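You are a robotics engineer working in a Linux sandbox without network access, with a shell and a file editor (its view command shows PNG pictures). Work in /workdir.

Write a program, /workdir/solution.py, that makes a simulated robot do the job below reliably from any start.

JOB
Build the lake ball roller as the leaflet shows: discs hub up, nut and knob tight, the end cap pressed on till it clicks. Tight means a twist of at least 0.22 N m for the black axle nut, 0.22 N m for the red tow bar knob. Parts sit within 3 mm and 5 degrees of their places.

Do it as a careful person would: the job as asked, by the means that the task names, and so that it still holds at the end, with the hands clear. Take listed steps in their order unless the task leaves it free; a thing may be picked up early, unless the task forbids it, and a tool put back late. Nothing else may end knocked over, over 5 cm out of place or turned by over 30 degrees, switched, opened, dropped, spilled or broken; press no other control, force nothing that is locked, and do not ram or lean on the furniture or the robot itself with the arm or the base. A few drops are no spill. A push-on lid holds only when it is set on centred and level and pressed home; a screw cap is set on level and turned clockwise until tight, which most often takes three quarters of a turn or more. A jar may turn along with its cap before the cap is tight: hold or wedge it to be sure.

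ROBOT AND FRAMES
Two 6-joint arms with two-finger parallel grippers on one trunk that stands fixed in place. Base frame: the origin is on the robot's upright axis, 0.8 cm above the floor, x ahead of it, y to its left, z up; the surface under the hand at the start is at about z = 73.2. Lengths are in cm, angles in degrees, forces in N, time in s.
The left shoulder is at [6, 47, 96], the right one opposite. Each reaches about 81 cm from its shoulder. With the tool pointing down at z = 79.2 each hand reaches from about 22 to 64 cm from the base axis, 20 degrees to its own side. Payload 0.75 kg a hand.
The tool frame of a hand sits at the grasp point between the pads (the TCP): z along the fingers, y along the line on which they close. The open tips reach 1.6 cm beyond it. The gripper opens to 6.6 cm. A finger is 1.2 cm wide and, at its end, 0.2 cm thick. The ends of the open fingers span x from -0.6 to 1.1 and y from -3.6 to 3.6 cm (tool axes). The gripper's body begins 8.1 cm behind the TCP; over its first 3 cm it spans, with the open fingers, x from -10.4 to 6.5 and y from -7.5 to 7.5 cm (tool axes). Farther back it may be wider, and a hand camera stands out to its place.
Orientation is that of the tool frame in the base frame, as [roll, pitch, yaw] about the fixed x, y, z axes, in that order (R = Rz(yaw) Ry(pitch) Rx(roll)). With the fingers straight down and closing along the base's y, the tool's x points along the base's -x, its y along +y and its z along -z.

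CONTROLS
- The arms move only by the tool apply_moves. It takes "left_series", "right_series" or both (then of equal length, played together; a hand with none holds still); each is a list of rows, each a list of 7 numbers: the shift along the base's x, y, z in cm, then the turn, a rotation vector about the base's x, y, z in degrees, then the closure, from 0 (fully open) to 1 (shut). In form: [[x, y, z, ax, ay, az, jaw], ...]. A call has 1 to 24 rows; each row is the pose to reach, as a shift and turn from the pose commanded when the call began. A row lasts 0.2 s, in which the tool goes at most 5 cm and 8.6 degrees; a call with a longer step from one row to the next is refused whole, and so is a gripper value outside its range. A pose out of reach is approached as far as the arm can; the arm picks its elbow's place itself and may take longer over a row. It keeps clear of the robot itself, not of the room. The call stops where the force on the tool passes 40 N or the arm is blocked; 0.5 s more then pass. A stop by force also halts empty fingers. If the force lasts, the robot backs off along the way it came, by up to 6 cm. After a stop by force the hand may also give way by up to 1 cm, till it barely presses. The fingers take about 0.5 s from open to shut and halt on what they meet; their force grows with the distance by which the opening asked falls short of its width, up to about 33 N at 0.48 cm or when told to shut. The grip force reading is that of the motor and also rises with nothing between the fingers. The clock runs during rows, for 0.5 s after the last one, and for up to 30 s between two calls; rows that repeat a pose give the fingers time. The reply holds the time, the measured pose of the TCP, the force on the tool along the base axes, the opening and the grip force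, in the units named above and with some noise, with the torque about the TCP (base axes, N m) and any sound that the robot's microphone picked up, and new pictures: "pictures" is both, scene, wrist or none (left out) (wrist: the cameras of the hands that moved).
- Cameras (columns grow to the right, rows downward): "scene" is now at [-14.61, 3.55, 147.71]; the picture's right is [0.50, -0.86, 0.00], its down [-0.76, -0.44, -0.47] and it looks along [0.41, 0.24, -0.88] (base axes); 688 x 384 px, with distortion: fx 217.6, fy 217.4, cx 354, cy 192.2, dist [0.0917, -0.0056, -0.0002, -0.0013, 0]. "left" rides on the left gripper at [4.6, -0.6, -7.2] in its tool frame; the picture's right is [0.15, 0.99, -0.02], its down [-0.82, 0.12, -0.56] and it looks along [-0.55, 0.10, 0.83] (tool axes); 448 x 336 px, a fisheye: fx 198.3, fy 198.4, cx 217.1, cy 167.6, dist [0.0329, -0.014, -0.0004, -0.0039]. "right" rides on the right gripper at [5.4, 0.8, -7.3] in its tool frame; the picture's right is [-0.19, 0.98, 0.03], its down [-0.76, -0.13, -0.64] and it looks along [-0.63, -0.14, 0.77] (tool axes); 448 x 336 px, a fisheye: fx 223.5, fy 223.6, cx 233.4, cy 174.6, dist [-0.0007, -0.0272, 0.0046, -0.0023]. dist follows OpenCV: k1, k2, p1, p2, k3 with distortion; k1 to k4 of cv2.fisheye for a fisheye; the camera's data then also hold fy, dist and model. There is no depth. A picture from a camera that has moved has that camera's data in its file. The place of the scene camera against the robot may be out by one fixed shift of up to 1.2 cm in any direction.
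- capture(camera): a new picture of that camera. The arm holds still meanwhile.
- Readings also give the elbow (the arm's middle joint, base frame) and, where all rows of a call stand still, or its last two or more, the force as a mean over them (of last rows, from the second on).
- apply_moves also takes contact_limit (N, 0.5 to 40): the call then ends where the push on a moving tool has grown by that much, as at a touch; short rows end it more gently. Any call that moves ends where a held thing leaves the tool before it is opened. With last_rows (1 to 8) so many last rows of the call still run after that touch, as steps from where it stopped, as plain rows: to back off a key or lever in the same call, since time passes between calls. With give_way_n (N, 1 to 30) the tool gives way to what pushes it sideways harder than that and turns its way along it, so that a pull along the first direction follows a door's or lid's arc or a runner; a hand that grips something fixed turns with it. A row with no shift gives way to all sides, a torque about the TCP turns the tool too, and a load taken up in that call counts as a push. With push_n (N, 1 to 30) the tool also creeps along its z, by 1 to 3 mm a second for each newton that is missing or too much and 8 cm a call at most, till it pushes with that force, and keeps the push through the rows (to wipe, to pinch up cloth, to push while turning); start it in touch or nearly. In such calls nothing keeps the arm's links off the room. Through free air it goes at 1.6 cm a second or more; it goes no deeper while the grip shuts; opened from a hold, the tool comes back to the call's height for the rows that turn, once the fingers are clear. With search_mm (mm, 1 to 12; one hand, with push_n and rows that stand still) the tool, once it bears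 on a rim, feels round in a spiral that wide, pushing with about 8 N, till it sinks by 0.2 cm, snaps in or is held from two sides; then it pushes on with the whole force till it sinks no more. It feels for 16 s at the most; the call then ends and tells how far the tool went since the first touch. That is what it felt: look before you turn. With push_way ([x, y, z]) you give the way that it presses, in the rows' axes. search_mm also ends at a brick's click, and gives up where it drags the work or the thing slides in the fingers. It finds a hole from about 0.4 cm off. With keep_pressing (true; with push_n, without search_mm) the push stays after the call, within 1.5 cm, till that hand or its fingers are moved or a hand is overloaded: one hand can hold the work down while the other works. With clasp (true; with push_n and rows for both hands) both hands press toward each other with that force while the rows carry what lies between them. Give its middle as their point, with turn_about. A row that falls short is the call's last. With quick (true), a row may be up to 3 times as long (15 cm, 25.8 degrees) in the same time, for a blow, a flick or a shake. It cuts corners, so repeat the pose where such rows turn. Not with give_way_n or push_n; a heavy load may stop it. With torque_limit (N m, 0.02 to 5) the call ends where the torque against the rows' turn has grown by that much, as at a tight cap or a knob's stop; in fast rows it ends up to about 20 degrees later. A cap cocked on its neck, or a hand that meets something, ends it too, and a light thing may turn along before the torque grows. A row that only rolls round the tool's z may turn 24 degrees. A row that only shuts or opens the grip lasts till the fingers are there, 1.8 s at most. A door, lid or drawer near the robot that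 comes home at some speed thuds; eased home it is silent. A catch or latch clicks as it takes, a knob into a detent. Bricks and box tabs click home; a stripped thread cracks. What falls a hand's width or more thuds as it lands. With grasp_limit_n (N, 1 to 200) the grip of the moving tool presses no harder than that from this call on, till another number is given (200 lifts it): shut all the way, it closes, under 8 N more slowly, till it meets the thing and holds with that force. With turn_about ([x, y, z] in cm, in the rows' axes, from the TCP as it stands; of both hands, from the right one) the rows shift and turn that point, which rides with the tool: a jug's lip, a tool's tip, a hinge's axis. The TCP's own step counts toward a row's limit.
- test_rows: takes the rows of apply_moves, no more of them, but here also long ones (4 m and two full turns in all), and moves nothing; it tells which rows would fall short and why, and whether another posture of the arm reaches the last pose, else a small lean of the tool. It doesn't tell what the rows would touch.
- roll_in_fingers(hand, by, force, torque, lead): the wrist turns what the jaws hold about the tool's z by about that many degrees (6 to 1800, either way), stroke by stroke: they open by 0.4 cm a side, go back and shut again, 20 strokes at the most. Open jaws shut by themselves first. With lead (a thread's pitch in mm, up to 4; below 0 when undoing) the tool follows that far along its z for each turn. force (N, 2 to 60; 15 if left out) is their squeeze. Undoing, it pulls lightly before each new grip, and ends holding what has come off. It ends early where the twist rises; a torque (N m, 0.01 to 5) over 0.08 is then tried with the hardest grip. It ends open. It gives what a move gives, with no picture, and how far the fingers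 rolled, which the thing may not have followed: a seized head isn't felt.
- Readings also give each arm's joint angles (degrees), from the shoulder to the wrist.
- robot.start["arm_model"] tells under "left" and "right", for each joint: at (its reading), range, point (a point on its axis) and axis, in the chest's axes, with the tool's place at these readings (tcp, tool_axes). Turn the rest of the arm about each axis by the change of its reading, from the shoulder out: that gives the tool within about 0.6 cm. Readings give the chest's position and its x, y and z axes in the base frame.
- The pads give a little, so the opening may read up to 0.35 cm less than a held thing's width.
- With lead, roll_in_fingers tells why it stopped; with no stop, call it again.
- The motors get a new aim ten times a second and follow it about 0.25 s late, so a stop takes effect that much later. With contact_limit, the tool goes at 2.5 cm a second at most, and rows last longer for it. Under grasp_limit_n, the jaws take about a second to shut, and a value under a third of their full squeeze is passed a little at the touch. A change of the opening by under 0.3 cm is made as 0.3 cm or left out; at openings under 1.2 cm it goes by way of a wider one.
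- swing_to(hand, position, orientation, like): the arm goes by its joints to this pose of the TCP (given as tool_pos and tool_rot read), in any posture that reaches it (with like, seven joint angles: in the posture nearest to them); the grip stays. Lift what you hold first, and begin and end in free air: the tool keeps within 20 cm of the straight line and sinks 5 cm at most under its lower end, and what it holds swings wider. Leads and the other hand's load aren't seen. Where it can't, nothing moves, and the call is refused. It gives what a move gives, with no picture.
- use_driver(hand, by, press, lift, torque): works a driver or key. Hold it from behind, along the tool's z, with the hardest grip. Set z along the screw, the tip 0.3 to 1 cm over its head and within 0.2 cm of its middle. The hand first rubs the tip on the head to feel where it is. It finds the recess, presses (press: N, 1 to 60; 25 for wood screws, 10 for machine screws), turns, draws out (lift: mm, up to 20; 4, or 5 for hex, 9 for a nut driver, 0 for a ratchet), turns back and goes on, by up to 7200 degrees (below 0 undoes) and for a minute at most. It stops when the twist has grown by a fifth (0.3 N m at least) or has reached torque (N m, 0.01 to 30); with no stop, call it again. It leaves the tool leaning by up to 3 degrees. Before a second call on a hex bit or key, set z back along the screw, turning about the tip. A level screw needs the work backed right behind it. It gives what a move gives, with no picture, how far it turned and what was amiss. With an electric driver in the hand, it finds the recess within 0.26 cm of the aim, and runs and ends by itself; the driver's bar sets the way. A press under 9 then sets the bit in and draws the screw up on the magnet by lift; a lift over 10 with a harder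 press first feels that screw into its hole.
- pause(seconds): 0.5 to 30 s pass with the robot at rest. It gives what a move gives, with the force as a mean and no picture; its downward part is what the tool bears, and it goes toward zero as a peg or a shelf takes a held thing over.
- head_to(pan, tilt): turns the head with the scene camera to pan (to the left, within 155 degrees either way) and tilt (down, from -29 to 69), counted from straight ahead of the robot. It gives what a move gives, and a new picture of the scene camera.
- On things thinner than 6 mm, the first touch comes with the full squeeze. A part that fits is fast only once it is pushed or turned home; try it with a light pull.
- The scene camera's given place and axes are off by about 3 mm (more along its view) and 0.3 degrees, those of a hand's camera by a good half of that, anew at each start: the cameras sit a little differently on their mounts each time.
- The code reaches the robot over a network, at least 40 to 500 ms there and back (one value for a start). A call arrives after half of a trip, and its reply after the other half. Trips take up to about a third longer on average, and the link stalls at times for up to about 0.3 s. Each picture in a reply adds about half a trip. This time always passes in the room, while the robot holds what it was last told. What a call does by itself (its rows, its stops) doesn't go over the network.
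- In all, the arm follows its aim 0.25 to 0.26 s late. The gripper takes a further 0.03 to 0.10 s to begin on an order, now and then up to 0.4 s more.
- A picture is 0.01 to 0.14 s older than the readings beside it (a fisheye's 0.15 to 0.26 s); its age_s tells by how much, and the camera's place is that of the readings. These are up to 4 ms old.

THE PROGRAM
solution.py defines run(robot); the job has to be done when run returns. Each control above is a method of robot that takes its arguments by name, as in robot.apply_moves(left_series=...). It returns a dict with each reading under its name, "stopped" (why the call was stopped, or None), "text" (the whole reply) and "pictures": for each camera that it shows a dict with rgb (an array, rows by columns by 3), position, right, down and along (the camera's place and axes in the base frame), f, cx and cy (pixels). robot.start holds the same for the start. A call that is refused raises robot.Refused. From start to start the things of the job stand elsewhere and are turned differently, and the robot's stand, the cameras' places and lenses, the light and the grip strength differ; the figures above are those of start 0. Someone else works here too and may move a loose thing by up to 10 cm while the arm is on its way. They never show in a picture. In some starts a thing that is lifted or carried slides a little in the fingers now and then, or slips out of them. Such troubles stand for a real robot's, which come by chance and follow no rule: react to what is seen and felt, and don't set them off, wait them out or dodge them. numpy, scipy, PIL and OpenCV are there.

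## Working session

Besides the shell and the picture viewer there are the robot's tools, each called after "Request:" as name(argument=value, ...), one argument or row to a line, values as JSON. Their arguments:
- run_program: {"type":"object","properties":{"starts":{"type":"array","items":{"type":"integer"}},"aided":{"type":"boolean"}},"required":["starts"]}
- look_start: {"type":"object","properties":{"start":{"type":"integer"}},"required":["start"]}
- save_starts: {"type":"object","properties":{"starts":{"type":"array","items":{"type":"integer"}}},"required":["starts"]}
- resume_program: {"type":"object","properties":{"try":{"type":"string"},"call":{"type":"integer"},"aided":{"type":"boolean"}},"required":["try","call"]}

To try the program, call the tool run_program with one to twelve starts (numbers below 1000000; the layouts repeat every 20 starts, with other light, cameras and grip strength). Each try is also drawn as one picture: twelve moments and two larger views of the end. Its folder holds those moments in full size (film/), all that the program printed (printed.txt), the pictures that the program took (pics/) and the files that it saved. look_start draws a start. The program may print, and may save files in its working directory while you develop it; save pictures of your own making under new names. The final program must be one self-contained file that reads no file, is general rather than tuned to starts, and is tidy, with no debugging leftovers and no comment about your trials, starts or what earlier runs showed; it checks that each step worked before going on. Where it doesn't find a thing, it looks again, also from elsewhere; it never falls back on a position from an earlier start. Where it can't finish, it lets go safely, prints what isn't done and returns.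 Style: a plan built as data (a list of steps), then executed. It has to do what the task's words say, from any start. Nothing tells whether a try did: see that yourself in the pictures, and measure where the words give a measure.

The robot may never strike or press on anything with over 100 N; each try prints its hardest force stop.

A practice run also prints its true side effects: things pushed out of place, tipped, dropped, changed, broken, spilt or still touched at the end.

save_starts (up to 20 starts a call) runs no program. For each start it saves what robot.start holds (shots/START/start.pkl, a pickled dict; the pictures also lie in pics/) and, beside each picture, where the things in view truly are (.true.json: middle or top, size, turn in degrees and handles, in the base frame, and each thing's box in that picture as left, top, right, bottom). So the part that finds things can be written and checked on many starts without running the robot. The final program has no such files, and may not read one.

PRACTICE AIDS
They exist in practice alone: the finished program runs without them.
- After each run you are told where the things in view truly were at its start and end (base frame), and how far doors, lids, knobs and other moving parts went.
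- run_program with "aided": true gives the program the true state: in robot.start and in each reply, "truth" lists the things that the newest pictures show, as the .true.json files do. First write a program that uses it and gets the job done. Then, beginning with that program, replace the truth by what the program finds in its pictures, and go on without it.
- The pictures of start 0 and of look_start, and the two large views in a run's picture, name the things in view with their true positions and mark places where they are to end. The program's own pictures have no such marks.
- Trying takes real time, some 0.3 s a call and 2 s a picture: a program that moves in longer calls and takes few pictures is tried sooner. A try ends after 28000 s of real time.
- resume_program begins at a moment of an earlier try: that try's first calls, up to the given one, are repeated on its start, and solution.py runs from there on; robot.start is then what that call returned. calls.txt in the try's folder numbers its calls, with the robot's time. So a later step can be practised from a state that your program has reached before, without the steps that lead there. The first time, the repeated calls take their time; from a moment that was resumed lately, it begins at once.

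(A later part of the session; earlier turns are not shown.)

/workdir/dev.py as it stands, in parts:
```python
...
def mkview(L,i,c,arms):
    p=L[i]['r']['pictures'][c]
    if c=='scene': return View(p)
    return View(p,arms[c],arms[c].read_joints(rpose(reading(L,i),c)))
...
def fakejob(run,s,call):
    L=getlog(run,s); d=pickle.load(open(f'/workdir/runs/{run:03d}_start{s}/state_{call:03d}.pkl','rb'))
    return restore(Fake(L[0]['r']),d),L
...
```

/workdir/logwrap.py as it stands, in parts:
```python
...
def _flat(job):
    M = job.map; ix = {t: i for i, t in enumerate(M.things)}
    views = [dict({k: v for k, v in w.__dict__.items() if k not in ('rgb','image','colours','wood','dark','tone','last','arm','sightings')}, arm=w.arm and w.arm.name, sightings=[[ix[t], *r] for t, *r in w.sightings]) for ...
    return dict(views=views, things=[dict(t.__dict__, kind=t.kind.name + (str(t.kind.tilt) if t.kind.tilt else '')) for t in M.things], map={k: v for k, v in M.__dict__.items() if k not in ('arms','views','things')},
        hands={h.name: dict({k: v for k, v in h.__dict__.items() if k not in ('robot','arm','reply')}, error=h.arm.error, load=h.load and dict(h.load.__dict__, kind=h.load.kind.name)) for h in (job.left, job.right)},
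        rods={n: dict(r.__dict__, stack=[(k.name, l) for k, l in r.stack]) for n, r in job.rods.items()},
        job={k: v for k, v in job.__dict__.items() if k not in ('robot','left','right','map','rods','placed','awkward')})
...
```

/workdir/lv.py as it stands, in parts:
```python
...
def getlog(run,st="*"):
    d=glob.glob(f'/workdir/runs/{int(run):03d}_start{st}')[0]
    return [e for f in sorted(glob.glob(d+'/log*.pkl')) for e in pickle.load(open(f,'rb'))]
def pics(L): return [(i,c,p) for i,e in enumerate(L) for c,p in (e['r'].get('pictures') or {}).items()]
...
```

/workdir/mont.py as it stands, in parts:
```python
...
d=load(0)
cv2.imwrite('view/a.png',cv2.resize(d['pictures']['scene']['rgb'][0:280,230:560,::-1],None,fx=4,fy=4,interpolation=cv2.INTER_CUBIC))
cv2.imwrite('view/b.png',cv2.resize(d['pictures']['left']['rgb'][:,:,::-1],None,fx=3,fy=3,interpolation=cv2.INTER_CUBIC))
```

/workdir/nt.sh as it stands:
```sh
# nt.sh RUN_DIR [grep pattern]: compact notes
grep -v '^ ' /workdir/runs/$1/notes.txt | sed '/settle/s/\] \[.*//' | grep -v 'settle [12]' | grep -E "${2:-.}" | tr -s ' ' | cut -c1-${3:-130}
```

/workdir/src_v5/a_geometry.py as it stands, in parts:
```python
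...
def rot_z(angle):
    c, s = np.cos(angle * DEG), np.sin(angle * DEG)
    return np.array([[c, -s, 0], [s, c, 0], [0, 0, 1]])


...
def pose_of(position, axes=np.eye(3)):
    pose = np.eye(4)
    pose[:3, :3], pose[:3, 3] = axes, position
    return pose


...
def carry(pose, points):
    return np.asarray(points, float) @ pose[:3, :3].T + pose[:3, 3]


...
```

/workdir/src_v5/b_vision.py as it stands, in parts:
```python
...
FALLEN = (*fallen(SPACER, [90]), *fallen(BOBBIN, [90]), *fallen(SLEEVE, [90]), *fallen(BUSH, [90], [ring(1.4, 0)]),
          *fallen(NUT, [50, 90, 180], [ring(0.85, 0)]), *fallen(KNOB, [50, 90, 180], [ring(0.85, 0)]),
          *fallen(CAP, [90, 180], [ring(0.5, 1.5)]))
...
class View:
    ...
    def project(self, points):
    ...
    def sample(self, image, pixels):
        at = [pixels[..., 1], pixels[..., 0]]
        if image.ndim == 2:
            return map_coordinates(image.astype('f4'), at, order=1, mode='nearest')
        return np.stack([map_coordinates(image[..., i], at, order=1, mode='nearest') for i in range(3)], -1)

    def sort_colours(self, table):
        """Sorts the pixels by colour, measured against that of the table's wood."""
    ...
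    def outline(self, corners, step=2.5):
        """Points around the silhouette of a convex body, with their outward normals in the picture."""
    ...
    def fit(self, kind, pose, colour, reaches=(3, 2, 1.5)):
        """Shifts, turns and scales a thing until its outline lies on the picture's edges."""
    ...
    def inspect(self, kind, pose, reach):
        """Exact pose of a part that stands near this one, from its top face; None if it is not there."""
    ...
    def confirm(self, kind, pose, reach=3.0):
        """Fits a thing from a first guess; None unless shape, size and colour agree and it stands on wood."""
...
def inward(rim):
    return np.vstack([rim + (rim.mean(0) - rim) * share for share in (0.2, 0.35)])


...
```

```bash
cd /workdir && for s in 72 71; do echo == $s; sh nt.sh 028_start$s 'DROP|pick|TROUBLE|GOT|grip|STOP' 150; done
```

```text
== 72
24 pick left black spacer [30.29 4.33] [106.42 438. 28. 1.06 0. 0. 0. ]
27 grip 2.20
32 DROP black spacer [39. 47. 73.18] -37.94 6
32 no checkpoint Can't pickle <class '<run_path>.Kind'>: import of module '<run_path>' failed
34 pick left black spacer [34.1 44.53] [318.06 325.34 -58. 0.78 -18. 90. 0. ]
36 pick left side bar [31.03 15.51] [1311.33 425.06 -58. 0.25 -24. 0. 0. ]
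39 pick left black spacer [28.37 14.6 ] [191.56 264.13 40. 2.81 0. 90. -90. ]
44 pick left black spacer [34.05 44.44] [354.93 324.36 -58. 0.67 -18. 90. 0. ]
46 pick left side bar [31.1 15.59] [305.78 425.07 20. 0.8 -24. 0. 0. ]
51 grip 3.92
52 TROUBLE there is no room for the side bar [([34.1, 44.2, 74.4], 82.0, 99)]
52 TROUBLE there is no room for the side bar [([34.1, 44.2, 74.4], 82.0, 99)]
52 TROUBLE there is no room for the side bar [([34.1, 44.2, 74.4], 82.0, 99)]
52 pick left white bush [26.24 -4.19] [ 68.42 252. 35. 1.18 0. 0. 0. ]
56 TROUBLE the side bar slipped out of the fingers
58 pick left yellow bobbin [37.76 19.15] [ 29.88 384. 35. 1.93 0. 0. 0. ]
63 grip 3.01
69 DROP yellow bobbin [40.5 47. 73.27] -84.94 6
69 no checkpoint Can't pickle <class '<run_path>.Kind'>: import of module '<run_path>' failed
72 pick left yellow bobbin [40.71 41.84] [ 55.63 -158.48 40. 1.43 0. 90. -90. ]
74 pick left yellow bobbin [40.79 41.75] [ 94.95 -174.83 40. 0.85 0. 90. -90. ]
77 grip 3.04
83 pick left yellow bobbin [40.44 40.94] [ 19.11 224.11 35. 2.46 0. 0. 0. ]
87 grip 3.01
89 GOT [([40.3, 40.5, 80.1], 154.0, 179)]
93 pick left grey sleeve [33.49 -6.71] [ 31.86 258. 35. 1.7 0. 0. 0. ]
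98 grip 1.75
103 DROP grey sleeve [40.5 41. 73.3] 0.00 10
103 no checkpoint Can't pickle <class '<run_path>.Kind'>: import of module '<run_path>' failed
106 pick left grey sleeve [40.3 39.99] [ 19.31 276. 35. 6.43 0. 0. 0. ]
107 pick left grey sleeve [41.11 40.6 ] [ 7.15 282. 35. 5.89 0. 0. 0. ]
110 grip 1.75
== 71
23 pick left black spacer [56.65 4.08] [ 21.5 348. 35. 3.57 0. 0. 0. ]
26 grip 2.22
32 DROP black spacer [46.5 68. 73.95] -85.40 20
32 no checkpoint Can't pickle <class '<run_path>.Kind'>: import of module '<run_path>' failed
52 TROUBLE no black spacer is found [([57.5, 78.4, 75.3], 31.0, 180)]
73 TROUBLE no black spacer is found [([57.5, 78.4, 75.3], 31.0, 180)]
77 TROUBLE the black spacer is out of reach [([57.5, 78.4, 75.3], 31.0, 180)]
77 pick left white bush [36.84 33.84] [ 26.7 270. 35. 2.23 0. 0. 0. ]
80 grip 2.68
85 DROP white bush [46.5 69.5 73.89] 0.00 20
85 no checkpoint Can't pickle <class '<run_path>.Kind'>: import of module '<run_path>' failed
87 pick left white bush [46.13 69.82] [ 19.65 330. 35. 3.51 0. 0. 0. ]
91 grip 2.68
93 GOT [([46.0, 69.7, 80.0], 145.0, 1)]
99 pick right yellow bobbin [ 51.25 -21.91] [153.71 444. 35. 4.31 0. 0. 0. ]
103 grip 3.10
110 pick left yellow bobbin [49.29 0.58] [ 35.64 349.22 35. 2.6 0. 0. 0. ]
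115 grip 3.27
121 DROP yellow bobbin [49.5 59. 73.84] -65.07 20
121 no checkpoint Can't pickle <class '<run_path>.Kind'>: import of module '<run_path>' failed
124 pick left yellow bobbin [64.26 63.13] [145. 360. 35. 0.83 0. 0. 0. ]
128 grip 3.00
130 GOT [([64.3, 62.8, 80.0], -157.0, 179)]
134 pick left grey sleeve [34.43 -3.83] [ 23.55 258. 35. 2.67 0. 0. 0. ]
139 grip 1.88
144 DROP grey sleeve [43.5 3.5 73.86] -85.07 10
144 no checkpoint Can't pickle <class '<run_path>.Kind'>: import of module '<run_path>' failed
147 pick left grey sleeve [43.33 2.73] [ 30.98 354. 35. 4.67 0. 0. 0. ]
150 pick left grey sleeve [46.66 2.83] [ 20.16 2.61 40. 2.81 0. 90. -90. ]
155 pick left grey sleeve [43.33 2.71] [ 31. 354. 35. 4.65 0. 0. 0. ]
158 pick left grey sleeve [46.68 2.82] [ 20.03 2.5 40. 2.82 0. 90. -90. ]
163 pick left grey sleeve [43.38 2.72] [ 30.96 354. 35. 4.65 0. 0. 0. ]
166 pick left grey sleeve [46.69 2.8 ] [ 20.1 2.32 40. 2.82 0. 90. -90. ]
171 pick left grey sleeve [43.36 2.73] [ 30.97 354. 35. 4.67 0. 0. 0. ]
174 pick left grey sleeve [46.71 2.82] [ 20.16 2.7 40. 2.8 0. 90. -90. ]
179 pick left grey sleeve [37.65 -9.34] [150.57 348. 35. 0.75 0. 0. 0. ]
181 pick left grey sleeve [46.88 2.84] [ 21.57 2.06 40. 2.94 0. 90. -90. ]
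187 grip 1.75
193 TROUBLE the grey sleeve cannot be picked up [([43.7, 3.4, 78.5], 117.0, 0)]
193 pick left grey sleeve [43.61 3.55] [16.81 10.78 35. 3.03 0. 0. 0. ]
198 grip 1.79
200 GOT [([43.7, 3.6, 84.0], 119.0, 1)]
206 pick right red tow bar knob [ 34.55 -19.36] [175.99 111.81 35. 1.41 0. 0. 0. ]
213 grip 2.96
221 pick left red tow bar knob [30.15 6.71] [68.36 90.27 35. 2.28 0. 0. 0. ]
225 grip 2.96
231 DROP red tow bar knob [43.5 45.5 73.75] 0.00 10
231 no checkpoint Can't pickle <class '<run_path>.Kind'>: import of module '<run_path>' failed
233 pick left red tow bar knob [42.92 45.88] [ 32.51 302.13 35. 2.05 0. 50. -50. ]
234 pick left red tow bar knob [43.06 45.85] [ 22.98 296.8 35. 1.64 0. 0. -0. ]
237 grip 2.96
```

```bash
cd /workdir && for s in 43 66; do echo == $s; sh nt.sh 028_start$s 'DROP|pick|TROUBLE|GOT|STOP' 150; done
```

```text
== 43
23 pick left black spacer [25.54 -1.38] [ 19.16 228. 35. 3.07 0. 0. 0. ]
31 DROP black spacer [31.5 5. 74.72] 0.00 6
31 no checkpoint Can't pickle <class '<run_path>.Kind'>: import of module '<run_path>' failed
34 pick left black spacer [31.03 4.38] [ 28.82 240. 35. 3.79 0. 0. 0. ]
40 GOT [([30.9, 4.7, 81.4], -80.0, 1)]
44 pick left white bush [46.09 7.19] [ 37.68 288. 35. 2.54 0. 0. 0. ]
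52 DROP white bush [31.5 14. 74.6] -65.53 10
52 no checkpoint Can't pickle <class '<run_path>.Kind'>: import of module '<run_path>' failed
55 pick left white bush [28.6 14.38] [ 47.78 95.16 40. 2.75 0. 90. -90. ]
64 pick left white bush [31.49 14.24] [14.6 91.34 35. 3.12 0. 0. 0. ]
70 GOT [([31.7, 14.5, 80.8], 114.0, 179)]
76 pick right yellow bobbin [46.67 -8.9 ] [160.55 102. 35. 3.18 0. 0. 0. ]
89 pick left yellow bobbin [39.09 8.19] [34.93 21.99 35. 2.45 0. 0. 0. ]
98 DROP yellow bobbin [39. 8. 74.6] -85.20 10
98 no checkpoint Can't pickle <class '<run_path>.Kind'>: import of module '<run_path>' failed
105 pick left yellow bobbin [24.51 10.72] [ 31.47 204. 35. 2.44 0. 0. 0. ]
107 pick left yellow bobbin [23.88 11.53] [ 8.13 204. 35. 2.8 0. 0. 0. ]
112 GOT [([46.7, -8.7, 75.8], -42.0, 0)]
116 pick left grey sleeve [39.17 -4.03] [ 17.81 264. 35. 2.12 0. 0. 0. ]
126 DROP grey sleeve [48. 6.5 74.56] -45.08 10
126 no checkpoint Can't pickle <class '<run_path>.Kind'>: import of module '<run_path>' failed
129 pick left yellow bobbin [39.09 7.91] [ 64.43 376.27 35. 1.23 0. 0. 0. ]
139 pick left grey sleeve [42.47 7.01] [113.02 102.13 -50. 2.05 0. 90. 90. ]
149 pick left grey sleeve [37.74 9.58] [ 7.64 -103.5 35. 3.41 0. 0. 0. ]
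154 GOT [([39.3, -3.8, 80.4], -89.0, 0)]
160 pick right red tow bar knob [ 55.44 -19.09] [155.57 95.38 35. 5.79 0. 0. 0. ]
171 pick left red tow bar knob [47.95 -2.37] [ 33.81 281.16 35. 2.61 0. 0. -0. ]
181 DROP red tow bar knob [46.5 59. 74.54] 0.00 6
181 no checkpoint Can't pickle <class '<run_path>.Kind'>: import of module '<run_path>' failed
201 TROUBLE no red tow bar knob is found None
222 TROUBLE no red tow bar knob is found None
243 TROUBLE no red tow bar knob is found None
243 pick left black axle nut [56.63 18.07] [292.82 77.09 -58. 1.63 0. 0. 0. ]
253 pick left black axle nut [46.72 59.35] [ 24.67 287.06 35. 2.26 0. 0. -0. ]
261 DROP black axle nut [46.5 59. 74.49] -44.73 20
261 no checkpoint Can't pickle <class '<run_path>.Kind'>: import of module '<run_path>' failed
263 pick left black axle nut [52.03 66.79] [ 50.47 305.03 35. 1.29 0. 50. -50. ]
271 pick left black axle nut [46.56 58.97] [ 16.7 286.35 35. 2.42 0. 0. -0. ]
272 pick left black axle nut [46.35 58.9 ] [ 14.96 262.92 35. 2.19 0. 0. -0. ]
277 GOT [([56.6, 18.5, 75.7], 140.0, 0)]
281 pick left blue end cap [57.26 24.52] [ 72.35 258. 35. 0.98 0. 0. -0. ]
291 DROP blue end cap [37.5 60.5 74.51] 0.00 10
291 no checkpoint Can't pickle <class '<run_path>.Kind'>: import of module '<run_path>' failed
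302 pick left blue end cap [36. 66.57] [ 70.75 204. 40. 1.06 0. 180. -90. ]
303 pick left blue end cap [36.06 66.3 ] [225.03 -78.43 -58. 0.72 0. 90. 90. ]
305 pick left blue end cap [35.97 66.82] [225.59 100.1 -58. 0.74 0. 90. 90. ]
319 pick left blue end cap [35.95 66.89] [217.92 98.28 -58. 0.74 0. 90. 90. ]
332 pick left blue end cap [36. 66.57] [ 69.69 204. 40. 1.07 0. 180. -90. ]
333 pick left blue end cap [36.07 66.31] [223.47 -78.16 -58. 0.72 0. 90. 90. ]
345 pick left blue end cap [37.4 60.66] [ 9.96 455.62 35. 2.54 0. 0. 0. ]
== 66
24 pick left black spacer [23.22 17.29] [ 27.51 144. 35. 1.8 0. 0. 0. ]
33 DROP black spacer [33. 60.5 74.54] -44.85 20
33 no checkpoint Can't pickle <class '<run_path>.Kind'>: import of module '<run_path>' failed
36 pick left black spacer [29.77 62.93] [ 50.94 108.75 40. 1.47 0. 90. -90. ]
46 pick left black spacer [33.02 60.48] [ 15.98 158.94 35. 3.37 0. 0. 0. ]
52 GOT [([33.4, 60.4, 81.8], -177.0, 179)]
56 pick left white bush [37.92 11.81] [ 22.48 390. 35. 2.71 0. 0. 0. ]
65 DROP white bush [37.5 53. 74.58] -44.94 6
65 no checkpoint Can't pickle <class '<run_path>.Kind'>: import of module '<run_path>' failed
68 pick left white bush [29.41 53.63] [ 23.59 240. 35. 2.15 0. 0. 0. ]
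73 GOT [([29.8, 53.7, 81.2], -112.0, 0)]
77 pick left yellow bobbin [31.59 2.17] [ 35.59 246. 35. 1.73 0. 0. 0. ]
85 DROP yellow bobbin [39. 6.5 74.59] 0.00 10
85 no checkpoint Can't pickle <class '<run_path>.Kind'>: import of module '<run_path>' failed
88 pick left yellow bobbin [38.14 5.49] [ 79.36 5.57 40. 1.17 0. 90. -90. ]
91 pick left yellow bobbin [38.85 5.53] [ 10.51 360. 35. 2.51 0. 0. 0. ]
96 GOT [([38.6, 6.2, 80.9], 77.0, 2)]
100 pick left grey sleeve [46.73 -2.35] [ 11.55 342. 35. 3.42 0. 0. 0. ]
108 DROP grey sleeve [36. 69.5 74.54] -65.16 6
108 no checkpoint Can't pickle <class '<run_path>.Kind'>: import of module '<run_path>' failed
111 pick right grey sleeve [ 48.81 -10.21] [315.39 346.95 -15. 1.8 0. 90. 0. ]
115 pick left grey sleeve [38.99 70.38] [ 50.25 233.77 40. 1.87 0. 90. -90. ]
125 pick left grey sleeve [35.84 69.56] [ 14.95 235.07 35. 7.06 0. 0. 0. ]
131 GOT [([36.0, 69.3, 85.2], -47.0, 1)]
135 pick left red tow bar knob [36.46 27.42] [323.97 357.73 28. 0.82 6. 0. 0. ]
147 pick left red tow bar knob [46.41 50. ] [28.49 93.9 35. 1.48 0. 0. -0. ]
156 DROP red tow bar knob [46.5 50. 74.47] -64.77 20
156 no checkpoint Can't pickle <class '<run_path>.Kind'>: import of module '<run_path>' failed
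158 TROUBLE the red tow bar knob is out of reach None
159 TROUBLE the red tow bar knob is out of reach None
160 TROUBLE the red tow bar knob is out of reach None
160 pick right black axle nut [ 30.83 -18.63] [152.4 110.03 35. 3.9 0. 0. 0. ]
171 pick left black axle nut [27. 3.48] [ 41.29 -153.79 35. 1.82 0. 0. 0. ]
180 DROP black axle nut [45. 53. 74.48] -64.94 20
180 no checkpoint Can't pickle <class '<run_path>.Kind'>: import of module '<run_path>' failed
182 pick left black axle nut [42.47 49.98] [ 73.76 129.52 40. 1.13 0. 180. -90. ]
184 pick left black axle nut [42.27 49.76] [ 74.65 339.22 35. 1.88 0. 0. -0. ]
186 pick left black axle nut [42.27 49.81] [ 77.26 131.92 40. 1.06 0. 180. -90. ]
191 TROUBLE there is no room for the black axle nut [([42.1, 49.8, 81.4], 160.0, 179)]
191 TROUBLE there is no room for the black axle nut [([42.1, 49.8, 81.4], 160.0, 179)]
191 TROUBLE there is no room for the black axle nut [([42.1, 49.8, 81.4], 160.0, 179)]
191 pick left blue end cap [31.11 8.74] [ 19.21 438. 35. 2.8 0. 0. 0. ]
195 TROUBLE the black axle nut slipped out of the fingers
```

```bash
cd /workdir && cat lv.py && sed -i "s/if k not in ('robot','arm','reply')}, error/if k not in ('robot','arm','reply','lost')}, error/" logwrap.py && cat > t_pic.py <<'EOF'
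# t_pic.py RUN START CALL... : the pictures at or just before these calls
import sys,os
from lv import *
import numpy as np, cv2
ims=[]
args=sys.argv[1:]
groups=' '.join(args).split('+')
for g in groups:
    run,s,*calls=map(int,g.split()); L=getlog(run,s); P=pics(L)
    for c in calls:
        i,cam,p=[x for x in P if x[0]<=c][-1]
        im=cv2.resize(np.array(p['rgb']),(448,336)); cv2.putText(im,f'{s}:{i}',(4,16),0,0.55,(255,255,0),2); ims.append(im)
n=min(3,len(ims)); ims+=[ims[0]*0]*(-len(ims)%n)
if os.path.exists('view/a.png'): os.remove('view/a.png')
cv2.imwrite('view/a.png',np.vstack([np.hstack(ims[i:i+n]) for i in range(0,len(ims),n)])[...,::-1])
EOF
python3 t_pic.py 28 72 34 35 40 + 28 71 147 148 151 + 28 43 183 303 304
```

```text
import pickle,glob,cv2,numpy as np,sys
def getlog(run,st="*"):
    d=glob.glob(f'/workdir/runs/{int(run):03d}_start{st}')[0]
    return [e for f in sorted(glob.glob(d+'/log*.pkl')) for e in pickle.load(open(f,'rb'))]
def pics(L): return [(i,c,p) for i,e in enumerate(L) for c,p in (e['r'].get('pictures') or {}).items()]
def sheet(ims,name,cols=3,s=1.4,labels=None):
    H=max(i.shape[0] for i in ims);W=max(i.shape[1] for i in ims);o=[]
    for k,i in enumerate(ims):
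        z=np.zeros((H,W,3),np.uint8); z[:i.shape[0],:i.shape[1]]=i
        z=cv2.resize(z,None,fx=s,fy=s,interpolation=cv2.INTER_CUBIC)
        if labels is not None: cv2.putText(z,str(labels[k]),(4,16),0,0.55,(255,0,255),2)
        o.append(z)
    while len(o)%cols: o.append(o[0]*0)
    cv2.imwrite(f'/workdir/view/{name}.png',np.vstack([np.hstack(o[i:i+cols]) for i in range(0,len(o),cols)])[:,:,::-1])
def reading(L,i):
    while 'left_tool_pos' not in L[i]['r']: i-=1
    return L[i]['r']
```

View /workdir/view/a.png

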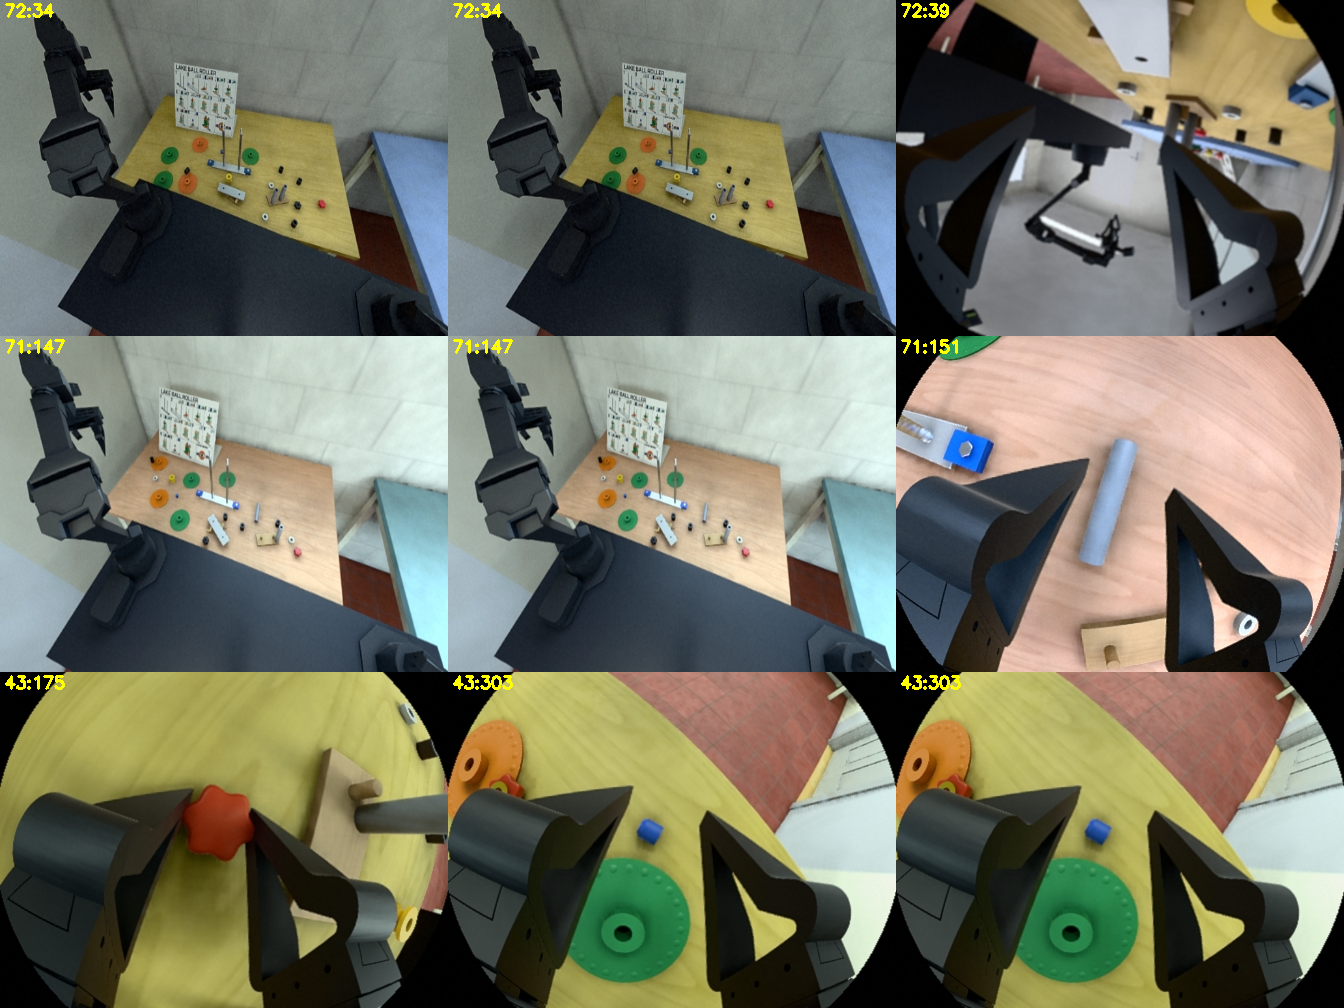

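```bash
cd /workdir && grep -l 'slipped out' runs/02[2-7]*/notes.txt | while read f; do echo $f; grep -v '^ ' $f | grep -B2 'slipped out' | cut -c1-90; done; cat > tmp_a.py <<'EOF'
from dev import *
import dev
job,L=fakejob(28,71,23)
arms={'left':job.left.arm,'right':job.right.arm}
v=mkview(L,151,'left',arms); v.sort_colours(job.map.table)
k=[k for k in FALLEN if 'sleeve' in k.name][0]
pose=pose_of([46.66,2.83,job.map.table],rot_z(2.6))
rim=v.project(v.outline(carry(pose,k.body))[0]); w=inward(rim)
print({c:[round(float(v.sample(m,w).mean()),2) for m in ms] for c,ms in v.colours.items()}, np.median(v.sample(v.image,w),0), v.wood_rgb)
s=v.fit(k,pose,np.median(v.sample(v.image,w),0),(4,4,2,1.5)); print(s.support,s.scale,s.pose[:3,3])
print([ (t['name'],t['centre'],t['size']) for t in L[151]['r']['truth'] if 'sleeve' in t['name']])
EOF
OMP_NUM_THREADS=1 python3 tmp_a.py; grep -n -A3 'red, blue, light = ' src/b_vision.py
```

```text
runs/022_start60/notes.txt
367 regard [ 0.16 -0.03 -0.46] 0.45 -0.01
368 STOP stopped in row 4 (left hand): the held thing left the tool; the commanded pose is
368 TROUBLE the side bar slipped out of the fingers
runs/023_start59/notes.txt
246 inspect orange disc [37.39 33.31 73.7 ] 1.00
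247 STOP stopped in row 7 (left hand): the held thing left the tool; the commanded pose is
248 TROUBLE the orange disc slipped out of the fingers
runs/023_start68/notes.txt
50 inspect red tow bar knob [53.17  8.93 73.16] 0.94
51 STOP stopped in row 6 (left hand): the held thing left the tool; the commanded pose is 
52 TROUBLE the red tow bar knob slipped out of the fingers
runs/023_start69/notes.txt
66 inspect orange disc [34.5  52.56 73.3 ] 0.95
67 STOP stopped in row 5 (left hand): the held thing left the tool; the commanded pose is 
68 TROUBLE the orange disc slipped out of the fingers
--
130 inspect green disc [47.58 53.06 73.34] 0.93
131 STOP stopped in row 6 (left hand): the held thing left the tool; the commanded pose is
132 TROUBLE the green disc slipped out of the fingers
runs/025_start81/notes.txt
105 inspect green disc [40.69 42.48 73.54] 0.90
106 STOP stopped in row 6 (left hand): the held thing left the tool; the commanded pose is
107 TROUBLE the green disc slipped out of the fingers
runs/025_start90/notes.txt
659 past 26.60 3 [0.11 0.01 0.06] [ 0.8 -1.6  5. ]
661 STOP stopped in row 7 (left hand): the held thing left the tool; the commanded pose is
662 TROUBLE the black axle nut slipped out of the fingers
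{'green': [0.0], 'blue': [0.45, 0.0], 'warm': [0.0, 0.0], 'yellow': [0.0, 0.0, 0.0], 'black': [0.0, 0.0, 0.0], 'white': [0.59, 0.0], 'grey': [0.6, 0.6]} [147.17 166.06 194.64] [227.8  189.58 172.54]
1.0 1.0166566439164377 [46.54  2.91 74.02]
[('grey sleeve', [46.8, 2.8, 74.6], [2.0, 2.0, 9.6]), ('grey sleeve', [36.3, -9.1, 79.5], [2.0, 2.0, 9.6])]
172:        red, blue, light = np.moveaxis(tone, 2, 0)
173-        redder, bluer, lighter = np.moveaxis(tone - wood, 2, 0)
174-        paler = (bluer - redder) / (wood[0] - wood[1])
175-        self.wood = (abs(redder) < 0.14) & (abs(bluer) < 0.25) & (lighter > -0.9) & (paler < 0.45)
```

```bash
cd /workdir && sh nt.sh 028_start71 '^(14[6-9]|15[0-5]|18[0-9]) ' 150; sed -n 147,157p runs/028_start71/calls.txt | cut -c1-100; sh nt.sh 028_start43 '^(30[0-9]|34[0-9]) ' 150;  sh nt.sh 028_start66 '^(15[6-9]|18[0-9]) ' 150; python3 t_pic.py 28 66 158 183 185 + 28 43 305 264 346
```

```text
147 pick left grey sleeve [43.33 2.73] [ 30.98 354. 35. 4.67 0. 0. 0. ]
150 inspect grey sleeve [42.78 3.33 74.86] 0.42
150 inspect grey sleeve [42.78 3.35 73.86] 0.45
150 pick left grey sleeve [46.66 2.83] [ 20.16 2.61 40. 2.81 0. 90. -90. ]
155 pick left grey sleeve [43.33 2.71] [ 31. 354. 35. 4.65 0. 0. 0. ]
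181 inspect grey sleeve [36.51 -8.97 74.83] 0.44
181 inspect grey sleeve [36.03 -9.26 73.91] 0.57
181 pick left grey sleeve [46.88 2.84] [ 21.57 2.06 40. 2.94 0. 90. -90. ]
183 down [ 0.02 0.22 -0.38]
184 settle 0 [0.16 0.17 0. 
187 grip 1.75
147 539.0 s head_to
148 546.3 s apply_moves
149 551.6 s apply_moves
150 555.2 s apply_moves
151 559.4 s apply_moves
152 566.1 s apply_moves
153 571.5 s apply_moves
154 574.0 s apply_moves
155 575.1 s head_to
156 582.4 s apply_moves
157 587.8 s apply_moves
302 pick left blue end cap [36. 66.57] [ 70.75 204. 40. 1.06 0. 180. -90. ]
303 pick left blue end cap [36.06 66.3 ] [225.03 -78.43 -58. 0.72 0. 90. 90. ]
305 pick left blue end cap [35.97 66.82] [225.59 100.1 -58. 0.74 0. 90. 90. ]
342 regard [-0.2 -0.14 -0.14] 0.92 0.00
343 put [37.5 60.5 74.49] [37.4 60.66 74.61] [ 36.12 101.19 3.03]
345 pick left blue end cap [37.4 60.66] [ 9.96 455.62 35. 2.54 0. 0. 0. ]
346 inspect blue end cap [37.35 60.64 74.5 ] 0.70
347 down [0.1 0.08 0.08]
348 grip 1.48
348 inspect blue end cap [37.84 60.76 74.55] 0.90
156 DROP red tow bar knob [46.5 50. 74.47] -64.77 20
156 ===== recover red tow bar knob
156 no checkpoint Can't pickle <class '<run_path>.Kind'>: import of module '<run_path>' failed
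158 TROUBLE the red tow bar knob is out of reach None
159 TROUBLE the red tow bar knob is out of reach None
180 DROP black axle nut [45. 53. 74.48] -64.94 20
180 ===== recover black axle nut
180 no checkpoint Can't pickle <class '<run_path>.Kind'>: import of module '<run_path>' failed
182 pick left black axle nut [42.47 49.98] [ 73.76 129.52 40. 1.13 0. 180. -90. ]
184 pick left black axle nut [42.27 49.76] [ 74.65 339.22 35. 1.88 0. 0. -0. ]
186 pick left black axle nut [42.27 49.81] [ 77.26 131.92 40. 1.06 0. 180. -90. ]
189 down [ 0.12 -0.06 0. ]
```

View /workdir/view/a.png

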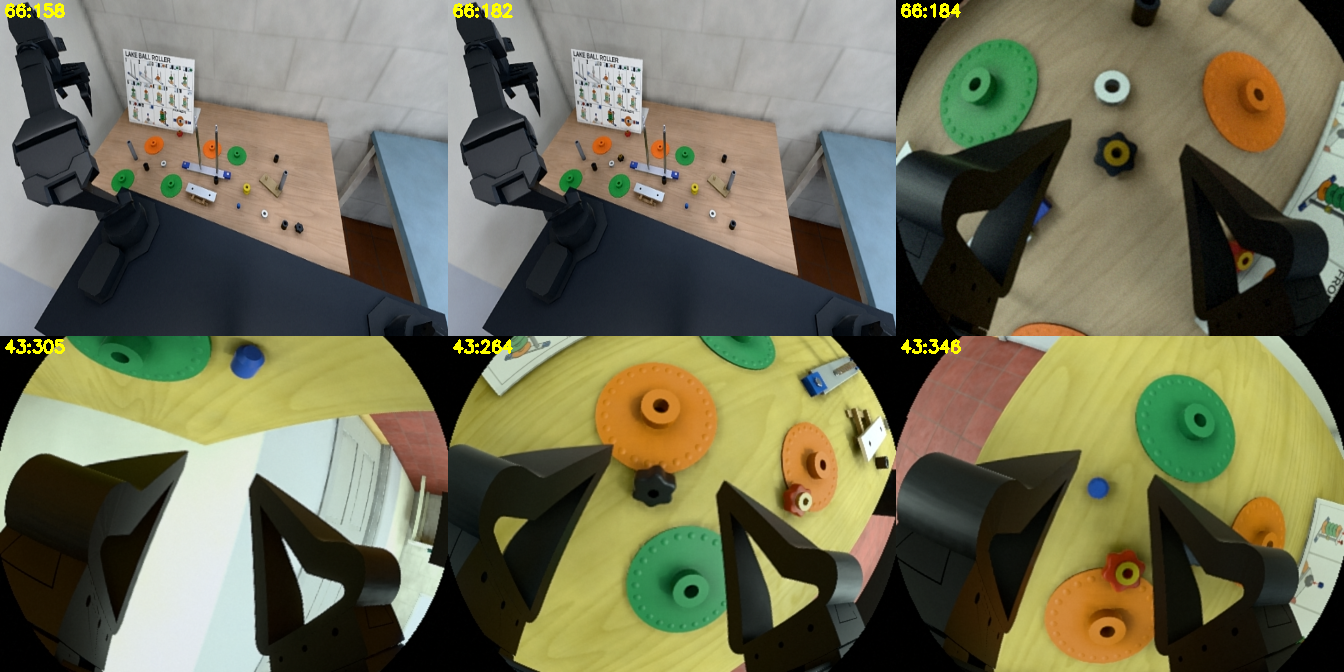

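```bash
cd /workdir && cat > tmp_b.py <<'EOF'
from ed import *
v='b_vision.py'
import inspect; print(inspect.getsource(sub))
EOF
python3 tmp_b.py; cat >> tmp_a.py <<'EOF'
rim=v.project(v.outline(carry(s.pose,k.body))[0]); w=inward(rim)
print({c:[round(float(v.sample(m,w).mean()),2) for m in ms] for c,ms in v.colours.items()})
x=np.log(v.sample(v.image,w)+12); print(np.percentile(x[:,2]-x[:,0],[10,50,90]))
print(v.confirm(k,pose,4.0) is not None)
EOF
OMP_NUM_THREADS=1 python3 tmp_a.py | tail -3
```

```text
def sub(name,a,b,n=1):
    p='/workdir/src/'+name; s=open(p).read()
    assert s.count(a)>=1,(name,a[:60]); assert n!=1 or s.count(a)==1,('many',name,a[:60])
    open(p,'w').write(s.replace(a,b))

{'green': [0.0], 'blue': [0.49, 0.0], 'warm': [0.0, 0.0], 'yellow': [0.0, 0.0, 0.0], 'black': [0.0, 0.0, 0.0], 'white': [0.54, 0.0], 'grey': [0.6, 0.6]}
[0.25 0.29 0.32]
True
```

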